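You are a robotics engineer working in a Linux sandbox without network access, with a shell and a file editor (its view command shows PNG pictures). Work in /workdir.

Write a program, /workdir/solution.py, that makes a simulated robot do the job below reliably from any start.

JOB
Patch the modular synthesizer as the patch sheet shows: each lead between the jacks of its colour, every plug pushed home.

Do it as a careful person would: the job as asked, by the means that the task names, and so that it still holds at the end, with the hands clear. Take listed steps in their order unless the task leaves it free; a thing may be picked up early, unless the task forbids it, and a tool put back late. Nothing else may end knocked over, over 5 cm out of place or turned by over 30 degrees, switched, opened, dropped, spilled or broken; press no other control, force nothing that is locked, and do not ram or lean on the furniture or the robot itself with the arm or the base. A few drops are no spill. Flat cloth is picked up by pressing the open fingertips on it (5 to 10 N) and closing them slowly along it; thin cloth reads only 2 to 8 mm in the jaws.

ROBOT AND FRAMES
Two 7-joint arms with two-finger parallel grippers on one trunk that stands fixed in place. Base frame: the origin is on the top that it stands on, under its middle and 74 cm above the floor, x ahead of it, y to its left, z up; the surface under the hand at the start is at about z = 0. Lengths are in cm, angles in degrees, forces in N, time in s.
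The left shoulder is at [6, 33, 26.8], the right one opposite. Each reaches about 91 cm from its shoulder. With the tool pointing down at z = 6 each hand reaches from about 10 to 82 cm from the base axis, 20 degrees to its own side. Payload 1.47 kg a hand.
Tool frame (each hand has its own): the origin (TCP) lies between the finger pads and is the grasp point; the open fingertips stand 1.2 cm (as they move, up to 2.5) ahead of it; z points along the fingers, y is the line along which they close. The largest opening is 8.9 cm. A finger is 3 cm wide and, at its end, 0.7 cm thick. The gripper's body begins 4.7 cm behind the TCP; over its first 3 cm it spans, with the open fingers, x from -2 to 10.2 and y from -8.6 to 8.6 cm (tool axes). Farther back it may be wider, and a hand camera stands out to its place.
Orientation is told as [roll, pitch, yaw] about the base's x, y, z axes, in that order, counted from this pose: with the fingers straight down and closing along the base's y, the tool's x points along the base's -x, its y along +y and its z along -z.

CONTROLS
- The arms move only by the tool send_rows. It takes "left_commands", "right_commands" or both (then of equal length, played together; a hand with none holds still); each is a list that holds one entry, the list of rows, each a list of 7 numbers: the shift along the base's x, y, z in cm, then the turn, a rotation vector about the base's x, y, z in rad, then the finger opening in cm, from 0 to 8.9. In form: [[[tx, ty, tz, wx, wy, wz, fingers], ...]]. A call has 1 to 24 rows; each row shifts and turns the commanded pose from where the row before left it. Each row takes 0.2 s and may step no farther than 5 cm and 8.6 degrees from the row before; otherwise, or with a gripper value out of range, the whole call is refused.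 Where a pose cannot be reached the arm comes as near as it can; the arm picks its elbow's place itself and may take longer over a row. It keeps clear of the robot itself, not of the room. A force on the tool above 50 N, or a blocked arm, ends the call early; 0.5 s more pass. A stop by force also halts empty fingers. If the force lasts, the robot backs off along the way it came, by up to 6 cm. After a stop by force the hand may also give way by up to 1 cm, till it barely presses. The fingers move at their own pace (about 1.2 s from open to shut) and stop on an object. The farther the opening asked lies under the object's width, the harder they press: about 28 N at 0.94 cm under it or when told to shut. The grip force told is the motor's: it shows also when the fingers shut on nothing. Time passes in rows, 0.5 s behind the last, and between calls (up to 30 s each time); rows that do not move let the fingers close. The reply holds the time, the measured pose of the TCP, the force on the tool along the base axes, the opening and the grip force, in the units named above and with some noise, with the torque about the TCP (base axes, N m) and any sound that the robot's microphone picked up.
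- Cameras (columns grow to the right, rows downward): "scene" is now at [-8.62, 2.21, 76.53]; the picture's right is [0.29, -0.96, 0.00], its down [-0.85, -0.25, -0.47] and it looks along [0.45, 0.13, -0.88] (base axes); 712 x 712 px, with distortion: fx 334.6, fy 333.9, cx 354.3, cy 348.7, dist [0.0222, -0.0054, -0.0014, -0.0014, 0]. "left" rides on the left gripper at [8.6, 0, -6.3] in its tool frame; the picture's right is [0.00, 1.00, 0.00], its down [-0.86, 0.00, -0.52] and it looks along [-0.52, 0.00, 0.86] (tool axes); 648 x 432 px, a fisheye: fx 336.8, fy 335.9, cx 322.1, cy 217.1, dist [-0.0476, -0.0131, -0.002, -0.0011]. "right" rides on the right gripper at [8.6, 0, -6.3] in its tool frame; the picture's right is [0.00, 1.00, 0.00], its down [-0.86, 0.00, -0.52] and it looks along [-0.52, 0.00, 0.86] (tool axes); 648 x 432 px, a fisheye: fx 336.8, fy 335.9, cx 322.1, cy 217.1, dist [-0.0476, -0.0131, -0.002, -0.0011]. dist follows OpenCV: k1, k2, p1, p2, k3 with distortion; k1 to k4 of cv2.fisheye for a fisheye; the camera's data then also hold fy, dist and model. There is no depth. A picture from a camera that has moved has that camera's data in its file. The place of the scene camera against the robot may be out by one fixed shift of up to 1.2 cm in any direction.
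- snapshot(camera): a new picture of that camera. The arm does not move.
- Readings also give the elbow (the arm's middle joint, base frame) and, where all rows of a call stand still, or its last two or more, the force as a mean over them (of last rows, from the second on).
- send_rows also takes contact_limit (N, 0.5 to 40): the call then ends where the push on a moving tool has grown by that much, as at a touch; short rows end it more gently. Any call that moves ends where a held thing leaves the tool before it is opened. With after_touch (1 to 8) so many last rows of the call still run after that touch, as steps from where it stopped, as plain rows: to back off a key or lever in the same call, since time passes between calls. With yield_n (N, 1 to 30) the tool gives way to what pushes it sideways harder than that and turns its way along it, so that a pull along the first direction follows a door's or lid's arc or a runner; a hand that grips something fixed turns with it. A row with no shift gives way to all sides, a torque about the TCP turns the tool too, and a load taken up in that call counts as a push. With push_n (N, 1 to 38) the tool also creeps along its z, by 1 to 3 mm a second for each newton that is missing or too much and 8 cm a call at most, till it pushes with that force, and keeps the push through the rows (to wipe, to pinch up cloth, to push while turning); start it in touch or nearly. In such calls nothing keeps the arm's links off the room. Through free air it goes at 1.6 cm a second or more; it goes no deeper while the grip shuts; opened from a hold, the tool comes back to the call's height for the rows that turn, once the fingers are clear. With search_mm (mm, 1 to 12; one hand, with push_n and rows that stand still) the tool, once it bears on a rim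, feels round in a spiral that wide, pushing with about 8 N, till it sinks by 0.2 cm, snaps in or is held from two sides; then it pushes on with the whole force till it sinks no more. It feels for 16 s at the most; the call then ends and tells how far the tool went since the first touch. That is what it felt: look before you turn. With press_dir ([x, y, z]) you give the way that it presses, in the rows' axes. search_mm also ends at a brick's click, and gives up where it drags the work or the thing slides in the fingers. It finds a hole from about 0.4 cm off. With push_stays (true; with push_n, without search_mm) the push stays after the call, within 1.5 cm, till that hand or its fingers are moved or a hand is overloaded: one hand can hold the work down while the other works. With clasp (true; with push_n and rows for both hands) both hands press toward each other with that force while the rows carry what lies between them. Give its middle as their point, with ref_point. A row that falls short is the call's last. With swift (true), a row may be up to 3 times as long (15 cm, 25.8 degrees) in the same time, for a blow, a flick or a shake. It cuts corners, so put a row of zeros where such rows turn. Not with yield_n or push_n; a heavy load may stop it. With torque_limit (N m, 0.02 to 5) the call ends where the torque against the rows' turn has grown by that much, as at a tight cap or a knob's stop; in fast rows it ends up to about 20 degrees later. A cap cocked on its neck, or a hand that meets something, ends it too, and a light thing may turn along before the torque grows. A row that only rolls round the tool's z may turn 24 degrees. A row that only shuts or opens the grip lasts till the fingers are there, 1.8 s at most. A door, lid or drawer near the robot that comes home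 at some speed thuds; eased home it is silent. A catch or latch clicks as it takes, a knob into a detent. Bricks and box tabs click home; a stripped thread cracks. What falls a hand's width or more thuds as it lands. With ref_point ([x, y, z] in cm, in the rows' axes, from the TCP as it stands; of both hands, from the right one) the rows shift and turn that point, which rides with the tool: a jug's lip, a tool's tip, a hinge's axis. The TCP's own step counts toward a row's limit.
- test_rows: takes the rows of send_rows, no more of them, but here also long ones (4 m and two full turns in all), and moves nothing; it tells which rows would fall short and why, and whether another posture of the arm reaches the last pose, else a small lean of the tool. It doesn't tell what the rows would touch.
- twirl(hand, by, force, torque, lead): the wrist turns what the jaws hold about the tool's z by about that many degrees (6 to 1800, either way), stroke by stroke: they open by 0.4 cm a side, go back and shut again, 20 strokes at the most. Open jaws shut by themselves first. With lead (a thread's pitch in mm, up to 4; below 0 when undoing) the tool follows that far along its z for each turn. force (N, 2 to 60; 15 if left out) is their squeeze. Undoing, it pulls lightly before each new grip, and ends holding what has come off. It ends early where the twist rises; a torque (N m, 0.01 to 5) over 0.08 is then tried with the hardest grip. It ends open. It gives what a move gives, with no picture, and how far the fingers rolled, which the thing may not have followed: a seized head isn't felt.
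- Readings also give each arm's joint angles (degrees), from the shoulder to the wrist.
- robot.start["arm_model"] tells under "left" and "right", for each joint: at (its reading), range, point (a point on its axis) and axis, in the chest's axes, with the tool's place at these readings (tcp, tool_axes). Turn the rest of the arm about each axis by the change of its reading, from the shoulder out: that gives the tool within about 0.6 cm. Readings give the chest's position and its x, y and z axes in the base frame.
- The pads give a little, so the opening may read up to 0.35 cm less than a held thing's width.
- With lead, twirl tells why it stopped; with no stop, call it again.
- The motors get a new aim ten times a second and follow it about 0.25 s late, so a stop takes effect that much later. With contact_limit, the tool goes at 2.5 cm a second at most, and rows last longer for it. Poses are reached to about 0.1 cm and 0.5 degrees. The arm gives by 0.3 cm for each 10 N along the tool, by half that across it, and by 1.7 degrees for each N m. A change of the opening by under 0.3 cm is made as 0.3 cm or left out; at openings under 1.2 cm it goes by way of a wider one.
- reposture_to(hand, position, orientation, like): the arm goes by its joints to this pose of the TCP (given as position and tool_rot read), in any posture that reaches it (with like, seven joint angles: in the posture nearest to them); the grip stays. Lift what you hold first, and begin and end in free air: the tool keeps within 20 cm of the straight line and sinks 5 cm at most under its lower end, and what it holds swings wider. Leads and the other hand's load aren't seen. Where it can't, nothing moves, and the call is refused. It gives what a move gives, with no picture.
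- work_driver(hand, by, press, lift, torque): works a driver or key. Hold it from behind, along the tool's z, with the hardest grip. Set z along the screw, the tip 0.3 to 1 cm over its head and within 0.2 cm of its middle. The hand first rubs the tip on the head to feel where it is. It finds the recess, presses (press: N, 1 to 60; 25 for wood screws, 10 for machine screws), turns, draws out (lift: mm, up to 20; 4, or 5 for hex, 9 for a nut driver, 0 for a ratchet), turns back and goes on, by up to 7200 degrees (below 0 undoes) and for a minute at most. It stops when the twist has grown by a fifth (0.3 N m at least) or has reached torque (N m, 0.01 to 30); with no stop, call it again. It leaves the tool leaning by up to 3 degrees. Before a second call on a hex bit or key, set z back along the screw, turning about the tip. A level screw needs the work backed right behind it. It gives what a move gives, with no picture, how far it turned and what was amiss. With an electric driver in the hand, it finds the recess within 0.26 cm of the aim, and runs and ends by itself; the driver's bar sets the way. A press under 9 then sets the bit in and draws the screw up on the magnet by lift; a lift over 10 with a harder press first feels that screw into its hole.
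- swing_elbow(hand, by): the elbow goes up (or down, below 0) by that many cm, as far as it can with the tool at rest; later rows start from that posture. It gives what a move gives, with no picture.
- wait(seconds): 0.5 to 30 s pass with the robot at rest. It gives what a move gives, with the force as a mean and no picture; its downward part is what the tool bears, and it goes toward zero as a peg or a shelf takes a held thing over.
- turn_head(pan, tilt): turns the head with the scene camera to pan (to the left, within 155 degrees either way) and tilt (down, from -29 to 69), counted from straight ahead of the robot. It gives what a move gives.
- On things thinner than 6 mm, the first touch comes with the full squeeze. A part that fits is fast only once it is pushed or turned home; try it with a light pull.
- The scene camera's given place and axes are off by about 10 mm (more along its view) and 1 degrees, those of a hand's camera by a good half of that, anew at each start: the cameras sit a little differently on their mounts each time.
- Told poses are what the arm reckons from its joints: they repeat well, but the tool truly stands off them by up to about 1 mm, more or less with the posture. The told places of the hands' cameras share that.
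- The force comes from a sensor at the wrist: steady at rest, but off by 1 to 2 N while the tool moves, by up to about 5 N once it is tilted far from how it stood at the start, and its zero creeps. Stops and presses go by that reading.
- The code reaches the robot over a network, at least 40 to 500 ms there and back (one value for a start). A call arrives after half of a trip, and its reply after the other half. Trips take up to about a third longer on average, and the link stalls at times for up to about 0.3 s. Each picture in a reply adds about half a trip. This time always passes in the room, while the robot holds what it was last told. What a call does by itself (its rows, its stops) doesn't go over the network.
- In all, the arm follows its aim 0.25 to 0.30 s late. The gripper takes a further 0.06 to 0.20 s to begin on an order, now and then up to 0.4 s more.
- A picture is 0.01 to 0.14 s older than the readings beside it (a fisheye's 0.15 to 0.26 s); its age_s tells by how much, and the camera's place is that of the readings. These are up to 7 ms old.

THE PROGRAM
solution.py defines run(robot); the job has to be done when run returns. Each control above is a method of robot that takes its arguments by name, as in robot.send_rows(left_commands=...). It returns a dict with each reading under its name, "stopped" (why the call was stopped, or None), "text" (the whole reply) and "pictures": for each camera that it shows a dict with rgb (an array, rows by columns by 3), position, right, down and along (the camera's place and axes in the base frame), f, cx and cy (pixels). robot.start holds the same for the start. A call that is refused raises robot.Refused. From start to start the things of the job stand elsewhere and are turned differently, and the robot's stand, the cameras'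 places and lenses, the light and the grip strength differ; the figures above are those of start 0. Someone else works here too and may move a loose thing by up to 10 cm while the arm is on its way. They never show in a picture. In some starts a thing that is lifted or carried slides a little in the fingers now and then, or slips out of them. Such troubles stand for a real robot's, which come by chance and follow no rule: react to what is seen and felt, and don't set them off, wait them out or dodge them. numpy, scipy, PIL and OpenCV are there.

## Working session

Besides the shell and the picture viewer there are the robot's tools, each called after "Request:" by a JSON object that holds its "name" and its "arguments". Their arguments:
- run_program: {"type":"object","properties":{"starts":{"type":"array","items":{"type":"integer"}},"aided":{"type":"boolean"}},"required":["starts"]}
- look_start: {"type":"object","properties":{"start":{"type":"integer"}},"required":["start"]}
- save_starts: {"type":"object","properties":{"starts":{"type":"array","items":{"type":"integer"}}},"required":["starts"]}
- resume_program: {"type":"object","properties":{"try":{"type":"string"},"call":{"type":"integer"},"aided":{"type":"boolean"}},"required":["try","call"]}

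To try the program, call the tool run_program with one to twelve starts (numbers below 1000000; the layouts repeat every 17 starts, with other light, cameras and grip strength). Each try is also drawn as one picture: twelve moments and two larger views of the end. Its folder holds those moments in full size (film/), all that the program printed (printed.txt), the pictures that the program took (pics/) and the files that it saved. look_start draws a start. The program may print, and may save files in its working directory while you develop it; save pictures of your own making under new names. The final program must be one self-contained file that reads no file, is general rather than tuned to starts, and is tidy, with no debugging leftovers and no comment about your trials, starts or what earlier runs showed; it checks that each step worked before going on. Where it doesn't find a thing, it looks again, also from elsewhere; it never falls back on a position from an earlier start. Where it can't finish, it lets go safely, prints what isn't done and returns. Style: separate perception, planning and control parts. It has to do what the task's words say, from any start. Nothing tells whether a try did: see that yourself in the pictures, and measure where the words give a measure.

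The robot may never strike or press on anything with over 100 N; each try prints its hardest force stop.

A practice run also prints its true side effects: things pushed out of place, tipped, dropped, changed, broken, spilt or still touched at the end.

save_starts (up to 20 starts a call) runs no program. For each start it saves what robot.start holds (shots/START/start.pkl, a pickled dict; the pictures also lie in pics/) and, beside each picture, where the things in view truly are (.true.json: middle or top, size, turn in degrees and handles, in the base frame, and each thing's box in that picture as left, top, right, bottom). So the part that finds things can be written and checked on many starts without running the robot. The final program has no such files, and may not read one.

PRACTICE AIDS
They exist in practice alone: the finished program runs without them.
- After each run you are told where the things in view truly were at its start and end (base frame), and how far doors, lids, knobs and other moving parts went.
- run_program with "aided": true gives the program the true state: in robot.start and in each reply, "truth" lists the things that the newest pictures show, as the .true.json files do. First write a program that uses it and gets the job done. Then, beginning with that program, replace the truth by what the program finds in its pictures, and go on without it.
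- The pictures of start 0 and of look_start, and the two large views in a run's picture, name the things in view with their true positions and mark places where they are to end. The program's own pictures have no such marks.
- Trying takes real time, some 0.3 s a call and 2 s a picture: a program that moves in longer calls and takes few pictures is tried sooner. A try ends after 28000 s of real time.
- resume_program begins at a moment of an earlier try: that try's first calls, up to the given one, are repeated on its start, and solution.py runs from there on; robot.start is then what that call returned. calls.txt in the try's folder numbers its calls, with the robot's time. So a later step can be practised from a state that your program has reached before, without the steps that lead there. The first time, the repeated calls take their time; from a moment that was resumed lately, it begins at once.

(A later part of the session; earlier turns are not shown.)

View /workdir/tmp/sheet045.png

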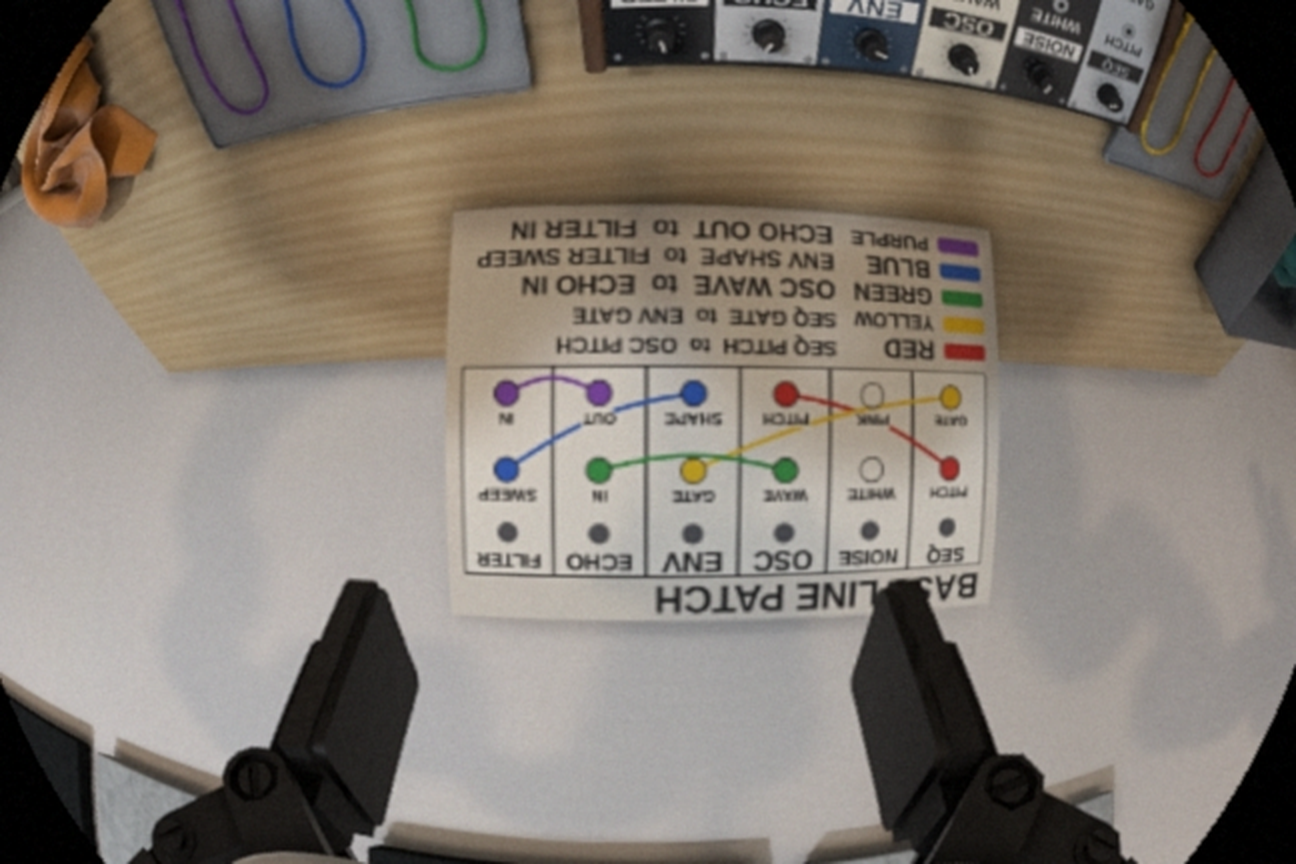

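Request:
{"name": "run_program", "arguments": {"starts": [51020,68059,85130,102201,119237,340188,510223,680157,765124,850363,935030,986223], "aided": false}}

```text
start 51020: the program ran to its end; ended at 639 s after 311 calls; force stops 0; side effects: none; picture: runs/046_start51020/film.png
truly, at the start (base frame, cm): red patch lead middle [37.7, 60.9, 0.8]; red plug middle [27.8, 62.5, 1.1], turned -87.0 degrees; red plug middle [28.0, 58.5, 1.1], turned -87.0 degrees; yellow patch lead middle [38.0, 52.9, 0.8]; yellow plug middle [28.2, 54.5, 1.1], turned -87.0 degrees; yellow plug middle [28.4, 50.5, 1.1], turned -87.0 degrees; green patch lead middle [35.4, 1.5, 0.8]; green plug middle [25.7, 3.5, 1.1], turned -90.0 degrees; green plug middle [25.6, -0.5, 1.1], turned -90.0 degrees; blue patch lead middle [35.4, -6.5, 0.8]; blue plug middle [25.6, -4.5, 1.1], turned -90.0 degrees; blue plug middle [25.6, -8.5, 1.1], turned -90.0 degrees; purple patch lead middle [35.4, -14.5, 0.8]; purple plug middle [25.6, -12.5, 1.1], turned -90.0 degrees; purple plug middle [25.6, -16.5, 1.1], turned -90.0 degrees; modular synthesizer middle [30.8, 26.9, 3.3], turned -93.0 degrees
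truly, at the end (base frame, cm): red patch lead middle [24.0, 36.8, 8.5]; red plug middle [26.1, 30.0, 6.4], turned -25.0 degrees; red plug middle [30.8, 40.8, 6.4], turned 105.0 degrees; yellow patch lead middle [24.5, 31.8, 8.3]; yellow plug middle [26.8, 41.1, 6.4], turned 105.0 degrees; yellow plug middle [29.8, 24.2, 6.4], turned -94.0 degrees; green patch lead middle [24.9, 25.0, 8.9]; green plug middle [30.1, 29.8, 6.4], turned -99.0 degrees; green plug middle [29.4, 18.7, 6.5], turned 77.0 degrees; blue patch lead middle [23.7, 18.1, 7.2]; blue plug middle [29.1, 13.1, 6.4], turned 76.0 degrees; blue plug middle [25.8, 24.4, 6.5], turned -174.0 degrees; purple patch lead middle [21.9, 16.0, 6.5]; purple plug middle [25.1, 13.4, 6.5], turned 77.0 degrees; purple plug middle [25.5, 18.9, 6.5], turned -174.0 degrees; teal t-shirt middle [37.3, 78.2, 4.8], its own corners (two of the hem, then the upper outer ends) [[38.1, 68.8, 0.7], [35.4, 79.2, 0.6], [50.2, 70.1, 1.6], [31.3, 71.3, 0.5]], the middle of its top edge [40.5, 89.2, 0.9], 12% lying open

start 68059: the program ran to its end; ended at 560 s after 312 calls; force stops 0; side effects: none; picture: runs/046_start68059/film.png
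truly, at the start (base frame, cm): red patch lead middle [30.4, 60.5, 0.8]; red plug middle [20.6, 62.5, 1.1], turned -90.0 degrees; red plug middle [20.6, 58.5, 1.1], turned -90.0 degrees; yellow patch lead middle [30.4, 52.5, 0.8]; yellow plug middle [20.6, 54.5, 1.1], turned -90.0 degrees; yellow plug middle [20.6, 50.5, 1.1], turned -90.0 degrees; green patch lead middle [30.4, 1.5, 0.8]; green plug middle [20.6, 3.5, 1.1], turned -90.0 degrees; green plug middle [20.6, -0.5, 1.1], turned -90.0 degrees; blue patch lead middle [30.4, -6.5, 0.8]; blue plug middle [20.6, -4.5, 1.1], turned -90.0 degrees; blue plug middle [20.6, -8.5, 1.1], turned -90.0 degrees; purple patch lead middle [30.4, -14.5, 0.8]; purple plug middle [20.6, -12.5, 1.1], turned -90.0 degrees; purple plug middle [20.6, -16.5, 1.1], turned -90.0 degrees; teal t-shirt middle [32.2, 78.2, 4.8], its own corners (two of the hem, then the upper outer ends) [[33.1, 68.8, 0.7], [30.3, 79.2, 0.6], [45.2, 70.1, 1.6], [26.3, 71.3, 0.5]], the middle of its top edge [35.5, 89.2, 0.9], 12% lying open
truly, at the end (base frame, cm): red patch lead middle [20.0, 35.9, 8.5]; red plug middle [22.8, 29.2, 6.4], turned -31.0 degrees; red plug middle [26.3, 40.4, 6.4], turned 106.0 degrees; yellow patch lead middle [21.0, 31.0, 8.2]; yellow plug middle [22.3, 40.2, 6.4], turned 104.0 degrees; yellow plug middle [27.0, 23.8, 6.4], turned -95.0 degrees; green patch lead middle [22.1, 24.2, 8.8]; green plug middle [26.8, 29.3, 6.4], turned -105.0 degrees; green plug middle [27.2, 18.2, 6.4], turned 81.0 degrees; blue patch lead middle [21.5, 17.3, 7.1]; blue plug middle [27.5, 12.7, 6.4], turned 75.0 degrees; blue plug middle [23.0, 23.6, 6.4], turned -174.0 degrees; purple patch lead middle [20.1, 15.0, 6.5]; purple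 plug middle [23.5, 12.5, 6.5], turned 77.0 degrees; purple plug middle [23.3, 18.1, 6.5], turned -175.0 degrees; teal t-shirt middle [32.2, 78.2, 4.8], its own corners (two of the hem, then the upper outer ends) [[33.1, 68.8, 0.7], [30.3, 79.2, 0.6], [45.2, 70.1, 1.6], [26.3, 71.3, 0.5]], the middle of its top edge [35.5, 89.2, 0.9], 12% lying open

start 85130: the program ran to its end; ended at 544 s after 309 calls; force stops 0; side effects: none; picture: runs/046_start85130/film.png
truly, at the start (base frame, cm): red patch lead middle [30.7, 65.6, 0.8]; red plug middle [20.9, 67.3, 1.1], turned -88.0 degrees; red plug middle [21.0, 63.3, 1.1], turned -88.0 degrees; yellow patch lead middle [30.9, 57.7, 0.8]; yellow plug middle [21.2, 59.3, 1.1], turned -88.0 degrees; yellow plug middle [21.3, 55.3, 1.1], turned -88.0 degrees; green patch lead middle [29.9, 5.4, 0.8]; green plug middle [20.2, 7.8, 1.1], turned -92.0 degrees; green plug middle [20.0, 3.8, 1.1], turned -92.0 degrees; blue patch lead middle [29.5, -2.6, 0.8]; blue plug middle [19.9, -0.2, 1.1], turned -92.0 degrees; blue plug middle [19.8, -4.2, 1.1], turned -92.0 degrees; purple patch lead middle [29.3, -10.5, 0.8]; purple plug middle [19.6, -8.2, 1.1], turned -92.0 degrees; purple plug middle [19.5, -12.2, 1.1], turned -92.0 degrees; teal t-shirt middle [32.3, 83.2, 4.8], its own corners (two of the hem, then the upper outer ends) [[33.1, 73.8, 0.7], [30.4, 84.2, 0.6], [45.2, 75.1, 1.6], [26.3, 76.3, 0.5]], the middle of its top edge [35.5, 94.2, 0.9], 12% lying open
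truly, at the end (base frame, cm): red patch lead middle [20.9, 42.2, 9.0]; red plug middle [22.7, 35.2, 6.4], turned -31.0 degrees; red plug middle [28.0, 45.7, 6.4], turned 106.0 degrees; yellow patch lead middle [21.0, 37.1, 8.5]; yellow plug middle [24.0, 46.2, 6.5], turned 106.0 degrees; yellow plug middle [26.0, 29.2, 6.4], turned -96.0 degrees; green patch lead middle [21.1, 30.1, 8.8]; green plug middle [26.6, 34.6, 6.4], turned -97.0 degrees; green plug middle [25.3, 23.7, 6.4], turned 76.0 degrees; blue patch lead middle [19.5, 23.3, 7.2]; blue plug middle [24.7, 18.1, 6.4], turned 75.0 degrees; blue plug middle [22.0, 29.6, 6.4], turned -174.0 degrees; purple patch lead middle [17.6, 21.3, 6.4]; purple plug middle [20.7, 18.6, 6.4], turned 77.0 degrees; purple plug middle [21.4, 24.1, 6.4], turned -177.0 degrees; teal t-shirt middle [32.3, 83.2, 4.8], its own corners (two of the hem, then the upper outer ends) [[33.1, 73.8, 0.7], [30.4, 84.2, 0.6], [45.2, 75.1, 1.6], [26.3, 76.3, 0.5]], the middle of its top edge [35.5, 94.2, 0.9], 12% lying open

start 102201: the program ran to its end; ended at 622 s after 318 calls; force stops 0; side effects: none; picture: runs/046_start102201/film.png
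truly, at the start (base frame, cm): red patch lead middle [30.4, 65.4, 0.8]; red plug middle [20.7, 67.5, 1.1], turned -90.0 degrees; red plug middle [20.7, 63.5, 1.1], turned -90.0 degrees; yellow patch lead middle [30.4, 57.5, 0.8]; yellow plug middle [20.7, 59.5, 1.1], turned -90.0 degrees; yellow plug middle [20.7, 55.5, 1.1], turned -90.0 degrees; green patch lead middle [30.4, 6.5, 0.8]; green plug middle [20.7, 8.5, 1.1], turned -90.0 degrees; green plug middle [20.7, 4.5, 1.1], turned -90.0 degrees; blue patch lead middle [30.4, -1.5, 0.8]; blue plug middle [20.6, 0.5, 1.1], turned -90.0 degrees; blue plug middle [20.6, -3.5, 1.1], turned -90.0 degrees; purple patch lead middle [30.4, -9.5, 0.8]; purple plug middle [20.6, -7.5, 1.1], turned -90.0 degrees; purple plug middle [20.6, -11.5, 1.1], turned -90.0 degrees; wide lead tray middle [28.0, -1.5, 0.5], turned -90.0 degrees
truly, at the end (base frame, cm): red patch lead middle [20.6, 40.7, 8.4]; red plug middle [22.8, 34.0, 6.4], turned -29.0 degrees; red plug middle [27.2, 44.9, 6.5], turned 113.0 degrees; yellow patch lead middle [21.2, 36.0, 8.2]; yellow plug middle [23.3, 45.1, 6.4], turned 104.0 degrees; yellow plug middle [26.6, 28.3, 6.4], turned -96.0 degrees; green patch lead middle [21.7, 29.0, 9.0]; green plug middle [26.8, 33.9, 6.4], turned -106.0 degrees; green plug middle [26.4, 22.7, 6.5], turned 76.0 degrees; blue patch lead middle [20.6, 22.0, 7.1]; blue plug middle [26.2, 17.2, 6.4], turned 77.0 degrees; blue plug middle [22.6, 28.4, 6.4], turned -174.0 degrees; purple patch lead middle [18.9, 19.9, 6.4]; purple plug middle [22.2, 17.4, 6.4], turned 75.0 degrees; purple plug middle [22.4, 22.9, 6.4], turned -174.0 degrees; teal t-shirt middle [32.3, 83.2, 4.8], its own corners (two of the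 hem, then the upper outer ends) [[33.1, 73.8, 0.7], [30.4, 84.2, 0.6], [45.2, 75.1, 1.6], [26.3, 76.3, 0.5]], the middle of its top edge [35.5, 94.2, 0.9], 12% lying open

start 119237: the program ran to its end; ended at 553 s after 307 calls; force stops 0; side effects: none; picture: runs/046_start119237/film.png
truly, at the start (base frame, cm): red patch lead middle [30.4, 60.5, 0.8]; red plug middle [20.6, 62.5, 1.1], turned -90.0 degrees; red plug middle [20.6, 58.5, 1.1], turned -90.0 degrees; yellow patch lead middle [30.4, 52.5, 0.8]; yellow plug middle [20.6, 54.5, 1.1], turned -90.0 degrees; yellow plug middle [20.6, 50.5, 1.1], turned -90.0 degrees; green patch lead middle [31.7, -1.2, 0.8]; green plug middle [22.5, 2.6, 1.1], turned -100.0 degrees; green plug middle [21.8, -1.4, 1.1], turned -100.0 degrees; blue patch lead middle [30.3, -9.0, 0.8]; blue plug middle [21.1, -5.3, 1.1], turned -100.0 degrees; blue plug middle [20.4, -9.3, 1.1], turned -100.0 degrees; purple patch lead middle [28.9, -16.9, 0.8]; purple plug middle [19.6, -13.2, 1.1], turned -100.0 degrees; purple plug middle [18.9, -17.1, 1.1], turned -100.0 degrees; modular synthesizer middle [27.7, 26.9, 3.3], turned -96.0 degrees
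truly, at the end (base frame, cm): red patch lead middle [21.3, 37.0, 8.5]; red plug middle [23.2, 30.2, 6.4], turned -29.0 degrees; red plug middle [28.2, 40.8, 6.4], turned 106.0 degrees; yellow patch lead middle [21.6, 32.2, 8.2]; yellow plug middle [24.3, 41.2, 6.4], turned 105.0 degrees; yellow plug middle [26.6, 24.2, 6.4], turned -96.0 degrees; green patch lead middle [21.7, 25.2, 9.0]; green plug middle [27.1, 29.8, 6.4], turned -109.0 degrees; green plug middle [26.0, 18.7, 6.5], turned 76.0 degrees; blue patch lead middle [20.1, 18.3, 7.2]; blue plug middle [25.5, 13.2, 6.4], turned 75.0 degrees; blue plug middle [22.6, 24.6, 6.4], turned -176.0 degrees; purple patch lead middle [18.4, 16.1, 6.5]; purple plug middle [21.5, 13.6, 6.4], turned 92.0 degrees; purple plug middle [22.1, 19.1, 6.5], turned -176.0 degrees; teal t-shirt middle [32.2, 78.2, 4.8], its own corners (two of the hem, then the upper outer ends) [[33.1, 68.8, 0.7], [30.3, 79.2, 0.6], [45.2, 70.1, 1.6], [26.3, 71.3, 0.5]], the middle of its top edge [35.5, 89.2, 0.9], 12% lying open

start 340188: the program ran to its end; ended at 658 s after 351 calls; force stops 0; side effects: none; picture: runs/046_start340188/film.png
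truly, at the start (base frame, cm): red patch lead middle [26.5, 65.7, 0.8]; red plug middle [16.7, 67.4, 1.1], turned -88.0 degrees; red plug middle [16.8, 63.4, 1.1], turned -88.0 degrees; yellow patch lead middle [26.8, 57.8, 0.8]; yellow plug middle [17.0, 59.4, 1.1], turned -88.0 degrees; yellow plug middle [17.1, 55.4, 1.1], turned -88.0 degrees; green patch lead middle [24.5, 6.0, 0.8]; green plug middle [14.6, 7.5, 1.1], turned -87.0 degrees; green plug middle [14.8, 3.5, 1.1], turned -87.0 degrees; blue patch lead middle [24.8, -1.9, 0.8]; blue plug middle [15.0, -0.5, 1.1], turned -87.0 degrees; blue plug middle [15.3, -4.5, 1.1], turned -87.0 degrees; purple patch lead middle [25.3, -9.9, 0.8]; purple plug middle [15.5, -8.5, 1.1], turned -87.0 degrees; purple plug middle [15.7, -12.4, 1.1], turned -87.0 degrees; teal t-shirt middle [27.3, 83.2, 4.8], its own corners (two of the hem, then the upper outer ends) [[28.1, 73.8, 0.7], [25.4, 84.2, 0.6], [40.2, 75.1, 1.6], [21.3, 76.3, 0.5]], the middle of its top edge [30.5, 94.2, 0.9], 12% lying open
truly, at the end (base frame, cm): red patch lead middle [16.0, 43.4, 8.6]; red plug middle [17.5, 35.7, 6.4], turned -20.0 degrees; red plug middle [22.1, 46.5, 6.4], turned 104.0 degrees; yellow patch lead middle [19.4, 36.3, 10.9]; yellow plug middle [18.1, 46.7, 6.5], turned 107.0 degrees; yellow plug middle [21.2, 29.9, 6.4], turned -97.0 degrees; green patch lead middle [24.5, 27.7, 12.0]; green plug middle [21.5, 35.4, 6.4], turned -109.0 degrees; green plug middle [20.9, 24.4, 6.4], turned 76.0 degrees; blue patch lead middle [15.0, 23.7, 7.4]; blue plug middle [20.6, 18.8, 6.4], turned 76.0 degrees; blue plug middle [17.2, 30.1, 6.5], turned -174.0 degrees; purple patch lead middle [13.2, 21.4, 6.6]; purple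 plug middle [16.6, 19.0, 6.4], turned 77.0 degrees; purple plug middle [16.9, 24.6, 6.4], turned -177.0 degrees; teal t-shirt middle [27.3, 83.2, 4.8], its own corners (two of the hem, then the upper outer ends) [[28.1, 73.8, 0.7], [25.4, 84.2, 0.6], [40.2, 75.1, 1.6], [21.3, 76.3, 0.5]], the middle of its top edge [30.5, 94.2, 0.9], 12% lying open

start 510223: the program ran to its end; ended at 611 s after 333 calls; force stops 0; side effects: none; picture: runs/046_start510223/film.png
truly, at the start (base frame, cm): red patch lead middle [25.4, 65.5, 0.8]; red plug middle [15.6, 67.5, 1.1], turned -90.0 degrees; red plug middle [15.6, 63.5, 1.1], turned -90.0 degrees; yellow patch lead middle [25.4, 57.5, 0.8]; yellow plug middle [15.6, 59.5, 1.1], turned -90.0 degrees; yellow plug middle [15.6, 55.5, 1.1], turned -90.0 degrees; green patch lead middle [22.5, 6.6, 0.8]; green plug middle [12.7, 8.2, 1.1], turned -87.0 degrees; green plug middle [12.9, 4.2, 1.1], turned -87.0 degrees; blue patch lead middle [22.9, -1.4, 0.8]; blue plug middle [13.1, 0.2, 1.1], turned -87.0 degrees; blue plug middle [13.3, -3.8, 1.1], turned -87.0 degrees; purple patch lead middle [23.3, -9.3, 0.8]; purple plug middle [13.5, -7.8, 1.1], turned -87.0 degrees; purple plug middle [13.6, -11.8, 1.1], turned -87.0 degrees; orange polishing cloth middle [26.1, -28.4, 1.7], its own corners [[19.7, -22.3, 0.1], [17.1, -29.9, 0.6], [34.2, -30.6, 0.1], [30.6, -19.4, 0.1]], 26% lying open
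truly, at the end (base frame, cm): red patch lead middle [13.9, 42.7, 8.0]; red plug middle [16.3, 36.0, 6.4], turned -28.0 degrees; red plug middle [20.1, 47.2, 6.5], turned 105.0 degrees; yellow patch lead middle [16.0, 39.2, 7.5]; yellow plug middle [16.1, 47.1, 6.5], turned 106.0 degrees; yellow plug middle [20.4, 30.5, 6.4], turned -97.0 degrees; green patch lead middle [20.9, 28.8, 13.0]; green plug middle [20.3, 36.1, 6.4], turned -110.0 degrees; green plug middle [20.5, 25.0, 6.4], turned 76.0 degrees; blue patch lead middle [14.5, 24.1, 7.4]; blue plug middle [20.6, 19.4, 6.4], turned 76.0 degrees; blue plug middle [16.4, 30.5, 6.4], turned -171.0 degrees; purple patch lead middle [13.0, 21.6, 6.6]; purple plug middle [16.6, 19.4, 6.4], turned 77.0 degrees; purple plug middle [16.5, 24.9, 6.4], turned -177.0 degrees; teal t-shirt middle [27.2, 83.2, 4.8], its own corners (two of the hem, then the upper outer ends) [[28.1, 73.8, 0.7], [25.3, 84.2, 0.6], [40.2, 75.1, 1.6], [21.3, 76.3, 0.5]], the middle of its top edge [30.5, 94.2, 0.9], 12% lying open

start 680157: the program ran to its end; ended at 723 s after 351 calls; force stops 0; side effects: none; picture: runs/046_start680157/film.png
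truly, at the start (base frame, cm): red patch lead middle [25.4, 55.5, 0.8]; red plug middle [15.6, 57.5, 1.1], turned -90.0 degrees; red plug middle [15.6, 53.5, 1.1], turned -90.0 degrees; yellow patch lead middle [25.4, 47.5, 0.8]; yellow plug middle [15.6, 49.5, 1.1], turned -90.0 degrees; yellow plug middle [15.6, 45.5, 1.1], turned -90.0 degrees; green patch lead middle [24.9, -3.3, 0.8]; green plug middle [15.1, -1.6, 1.1], turned -88.0 degrees; green plug middle [15.2, -5.6, 1.1], turned -88.0 degrees; blue patch lead middle [25.1, -11.3, 0.8]; blue plug middle [15.4, -9.6, 1.1], turned -88.0 degrees; blue plug middle [15.5, -13.6, 1.1], turned -88.0 degrees; purple patch lead middle [25.4, -19.3, 0.8]; purple plug middle [15.6, -17.6, 1.1], turned -88.0 degrees; purple plug middle [15.7, -21.6, 1.1], turned -88.0 degrees; teal t-shirt middle [27.2, 73.2, 4.8], its own corners (two of the hem, then the upper outer ends) [[28.1, 63.8, 0.7], [25.3, 74.2, 0.6], [40.2, 65.1, 1.6], [21.3, 66.3, 0.5]], the middle of its top edge [30.5, 84.2, 0.9], 12% lying open
truly, at the end (base frame, cm): red patch lead middle [23.8, 31.9, 12.7]; red plug middle [17.9, 25.6, 6.4], turned -14.0 degrees; red plug middle [22.6, 36.4, 6.4], turned 106.0 degrees; yellow patch lead middle [21.1, 26.2, 10.9]; yellow plug middle [18.6, 36.6, 6.4], turned 105.0 degrees; yellow plug middle [21.5, 19.7, 6.4], turned -77.0 degrees; green patch lead middle [16.6, 20.7, 9.4]; green plug middle [21.9, 25.3, 6.5], turned -112.0 degrees; green plug middle [21.1, 14.2, 6.4], turned 77.0 degrees; blue patch lead middle [15.3, 13.7, 7.1]; blue plug middle [20.7, 8.7, 6.4], turned 77.0 degrees; blue plug middle [17.5, 20.0, 6.4], turned -175.0 degrees; purple patch lead middle [13.6, 11.6, 6.4];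 purple plug middle [16.7, 8.9, 6.4], turned 77.0 degrees; purple plug middle [17.1, 14.5, 6.4], turned -175.0 degrees; teal t-shirt middle [27.2, 73.2, 4.8], its own corners (two of the hem, then the upper outer ends) [[28.1, 63.8, 0.7], [25.3, 74.2, 0.6], [40.2, 65.1, 1.6], [21.3, 66.3, 0.5]], the middle of its top edge [30.5, 84.2, 0.9], 12% lying open

start 765124: the program ran to its end; ended at 662 s after 347 calls; force stops 0; side effects: none; picture: runs/046_start765124/film.png
truly, at the start (base frame, cm): red patch lead middle [25.4, 60.5, 0.8]; red plug middle [15.7, 62.5, 1.1], turned -90.0 degrees; red plug middle [15.7, 58.5, 1.1], turned -90.0 degrees; yellow patch lead middle [25.4, 52.5, 0.8]; yellow plug middle [15.7, 54.5, 1.1], turned -90.0 degrees; yellow plug middle [15.7, 50.5, 1.1], turned -90.0 degrees; green patch lead middle [25.4, 1.5, 0.8]; green plug middle [15.7, 3.5, 1.1], turned -90.0 degrees; green plug middle [15.6, -0.5, 1.1], turned -90.0 degrees; blue patch lead middle [25.4, -6.5, 0.8]; blue plug middle [15.6, -4.5, 1.1], turned -90.0 degrees; blue plug middle [15.6, -8.5, 1.1], turned -90.0 degrees; purple patch lead middle [25.4, -14.5, 0.8]; purple plug middle [15.6, -12.5, 1.1], turned -90.0 degrees; purple plug middle [15.6, -16.5, 1.1], turned -90.0 degrees; teal t-shirt middle [27.3, 78.2, 4.8], its own corners (two of the hem, then the upper outer ends) [[28.1, 68.8, 0.7], [25.4, 79.2, 0.6], [40.2, 70.1, 1.6], [21.3, 71.3, 0.5]], the middle of its top edge [30.5, 89.2, 0.9], 12% lying open
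truly, at the end (base frame, cm): red patch lead middle [23.5, 37.0, 12.0]; red plug middle [18.4, 29.4, 6.4], turned -30.0 degrees; red plug middle [21.8, 40.7, 6.5], turned 106.0 degrees; yellow patch lead middle [21.7, 30.5, 11.1]; yellow plug middle [17.8, 40.5, 6.4], turned 106.0 degrees; yellow plug middle [22.7, 24.1, 6.4], turned -96.0 degrees; green patch lead middle [17.8, 25.0, 10.2]; green plug middle [22.4, 29.6, 6.4], turned -108.0 degrees; green plug middle [22.9, 18.5, 6.4], turned 77.0 degrees; blue patch lead middle [17.4, 18.7, 9.0]; blue plug middle [23.2, 13.0, 6.4], turned 74.0 degrees; blue plug middle [18.7, 23.9, 6.4], turned -173.0 degrees; purple patch lead middle [15.6, 15.2, 6.4]; purple plug middle [19.2, 12.8, 6.4], turned 94.0 degrees; purple plug middle [18.9, 18.3, 6.5], turned -175.0 degrees; teal t-shirt middle [27.3, 78.2, 4.8], its own corners (two of the hem, then the upper outer ends) [[28.1, 68.8, 0.7], [25.4, 79.2, 0.6], [40.2, 70.1, 1.6], [21.3, 71.3, 0.5]], the middle of its top edge [30.5, 89.2, 0.9], 12% lying open

start 850363: the program ran to its end; ended at 694 s after 361 calls; force stops 0; side effects: none; picture: runs/046_start850363/film.png
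truly, at the start (base frame, cm): red patch lead middle [27.0, 65.7, 0.8]; red plug middle [17.2, 67.4, 1.1], turned -88.0 degrees; red plug middle [17.3, 63.4, 1.1], turned -88.0 degrees; yellow patch lead middle [27.3, 57.8, 0.8]; yellow plug middle [17.5, 59.4, 1.1], turned -88.0 degrees; yellow plug middle [17.6, 55.4, 1.1], turned -88.0 degrees; green patch lead middle [25.4, 6.5, 0.8]; green plug middle [15.7, 8.5, 1.1], turned -90.0 degrees; green plug middle [15.7, 4.5, 1.1], turned -90.0 degrees; blue patch lead middle [25.4, -1.5, 0.8]; blue plug middle [15.6, 0.5, 1.1], turned -90.0 degrees; blue plug middle [15.6, -3.5, 1.1], turned -90.0 degrees; purple patch lead middle [25.4, -9.5, 0.8]; purple plug middle [15.6, -7.5, 1.1], turned -90.0 degrees; purple plug middle [15.6, -11.5, 1.1], turned -90.0 degrees; patch sheet middle [53.1, 26.2, 13.3], turned -92.0 degrees
truly, at the end (base frame, cm): red patch lead middle [20.2, 40.8, 12.3]; red plug middle [16.9, 33.3, 6.4], turned -31.0 degrees; red plug middle [20.7, 44.5, 6.4], turned 113.0 degrees; yellow patch lead middle [18.1, 36.4, 10.0]; yellow plug middle [16.7, 44.4, 6.5], turned 106.0 degrees; yellow plug middle [21.1, 27.8, 6.4], turned -96.0 degrees; green patch lead middle [22.9, 26.0, 13.0]; green plug middle [20.9, 33.4, 6.5], turned -99.0 degrees; green plug middle [21.2, 22.3, 6.4], turned 76.0 degrees; blue patch lead middle [15.4, 21.3, 7.2]; blue plug middle [21.3, 16.8, 6.4], turned 77.0 degrees; blue plug middle [17.1, 27.8, 6.5], turned -174.0 degrees; purple patch lead middle [13.8, 19.1, 6.5]; purple plug middle [17.3, 16.7, 6.5], turned 83.0 degrees; purple plug middle [17.2, 22.2, 6.4], turned -176.0 degrees; teal t-shirt middle [27.3, 83.2, 4.8], its own corners (two of the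 hem, then the upper outer ends) [[28.1, 73.8, 0.7], [25.4, 84.2, 0.6], [40.2, 75.1, 1.6], [21.3, 76.3, 0.5]], the middle of its top edge [30.5, 94.2, 0.9], 12% lying open

start 935030: the program ran to its end; ended at 723 s after 369 calls; force stops 0; side effects: none; picture: runs/046_start935030/film.png
truly, at the start (base frame, cm): red patch lead middle [25.4, 60.5, 0.8]; red plug middle [15.6, 62.5, 1.1], turned -90.0 degrees; red plug middle [15.6, 58.5, 1.1], turned -90.0 degrees; yellow patch lead middle [25.4, 52.5, 0.8]; yellow plug middle [15.6, 54.5, 1.1], turned -90.0 degrees; yellow plug middle [15.6, 50.5, 1.1], turned -90.0 degrees; green patch lead middle [25.4, 1.5, 0.8]; green plug middle [15.6, 3.5, 1.1], turned -90.0 degrees; green plug middle [15.6, -0.5, 1.1], turned -90.0 degrees; blue patch lead middle [25.4, -6.5, 0.8]; blue plug middle [15.6, -4.5, 1.1], turned -90.0 degrees; blue plug middle [15.6, -8.5, 1.1], turned -90.0 degrees; purple patch lead middle [25.4, -14.5, 0.8]; purple plug middle [15.6, -12.5, 1.1], turned -90.0 degrees; purple plug middle [15.6, -16.5, 1.1], turned -90.0 degrees; wide lead tray middle [23.0, -6.5, 0.5], turned -90.0 degrees
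truly, at the end (base frame, cm): red patch lead middle [22.4, 37.3, 12.9]; red plug middle [17.5, 30.2, 6.4], turned -27.0 degrees; red plug middle [21.1, 41.5, 6.4], turned 107.0 degrees; yellow patch lead middle [18.4, 32.8, 8.2]; yellow plug middle [17.1, 41.3, 6.5], turned 113.0 degrees; yellow plug middle [21.6, 24.8, 6.4], turned -96.0 degrees; green patch lead middle [23.4, 23.2, 12.9]; green plug middle [21.4, 30.3, 6.6], turned -106.0 degrees; green plug middle [21.8, 19.3, 6.4], turned 81.0 degrees; blue patch lead middle [16.1, 18.2, 7.2]; blue plug middle [22.0, 13.7, 6.4], turned 84.0 degrees; blue plug middle [17.6, 24.7, 6.5], turned -173.0 degrees; purple patch lead middle [14.5, 16.1, 6.4]; purple plug middle [18.0, 13.6, 6.4], turned 78.0 degrees; purple plug middle [17.8, 19.1, 6.4], turned -175.0 degrees; teal t-shirt middle [27.2, 78.2, 4.8], its own corners (two of the hem, then the upper outer ends) [[28.1, 68.8, 0.7], [25.3, 79.2, 0.6], [40.2, 70.1, 1.6], [21.3, 71.3, 0.5]], the middle of its top edge [30.5, 89.2, 0.9], 12% lying open

start 986223: the program ran to its end; ended at 642 s after 335 calls; force stops 0; side effects: none; picture: runs/046_start986223/film.png
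truly, at the start (base frame, cm): red patch lead middle [25.4, 65.5, 0.8]; red plug middle [15.6, 67.5, 1.1], turned -90.0 degrees; red plug middle [15.6, 63.5, 1.1], turned -90.0 degrees; yellow patch lead middle [25.4, 57.5, 0.8]; yellow plug middle [15.6, 59.5, 1.1], turned -90.0 degrees; yellow plug middle [15.6, 55.5, 1.1], turned -90.0 degrees; green patch lead middle [22.5, 6.6, 0.8]; green plug middle [12.7, 8.2, 1.1], turned -87.0 degrees; green plug middle [12.9, 4.2, 1.1], turned -87.0 degrees; blue patch lead middle [22.9, -1.4, 0.8]; blue plug middle [13.1, 0.2, 1.1], turned -87.0 degrees; blue plug middle [13.3, -3.8, 1.1], turned -87.0 degrees; purple patch lead middle [23.3, -9.3, 0.8]; purple plug middle [13.5, -7.8, 1.1], turned -87.0 degrees; purple plug middle [13.6, -11.8, 1.1], turned -87.0 degrees; orange polishing cloth middle [26.1, -28.4, 1.7], its own corners [[19.7, -22.3, 0.1], [17.1, -29.9, 0.6], [34.2, -30.6, 0.1], [30.6, -19.4, 0.1]], 26% lying open
truly, at the end (base frame, cm): red patch lead middle [14.7, 42.2, 8.3]; red plug middle [16.3, 36.0, 6.6], turned -29.0 degrees; red plug middle [20.1, 47.2, 6.5], turned 106.0 degrees; yellow patch lead middle [15.7, 39.3, 7.4]; yellow plug middle [16.1, 47.1, 6.4], turned 105.0 degrees; yellow plug middle [20.4, 30.5, 6.4], turned -96.0 degrees; green patch lead middle [20.7, 32.3, 11.8]; green plug middle [20.2, 36.1, 6.5], turned -106.0 degrees; green plug middle [20.5, 25.0, 6.4], turned 75.0 degrees; blue patch lead middle [14.5, 24.0, 7.3]; blue plug middle [20.6, 19.4, 6.4], turned 77.0 degrees; blue plug middle [16.4, 30.5, 6.4], turned -176.0 degrees; purple patch lead middle [13.0, 21.5, 6.5]; purple plug middle [16.6, 19.4, 6.4], turned 78.0 degrees; purple plug middle [16.5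, 24.9, 6.4], turned -176.0 degrees; teal t-shirt middle [27.2, 83.2, 4.8], its own corners (two of the hem, then the upper outer ends) [[28.1, 73.8, 0.7], [25.3, 84.2, 0.6], [40.2, 75.1, 1.6], [21.3, 76.3, 0.5]], the middle of its top edge [30.5, 94.2, 0.9], 12% lying open
```

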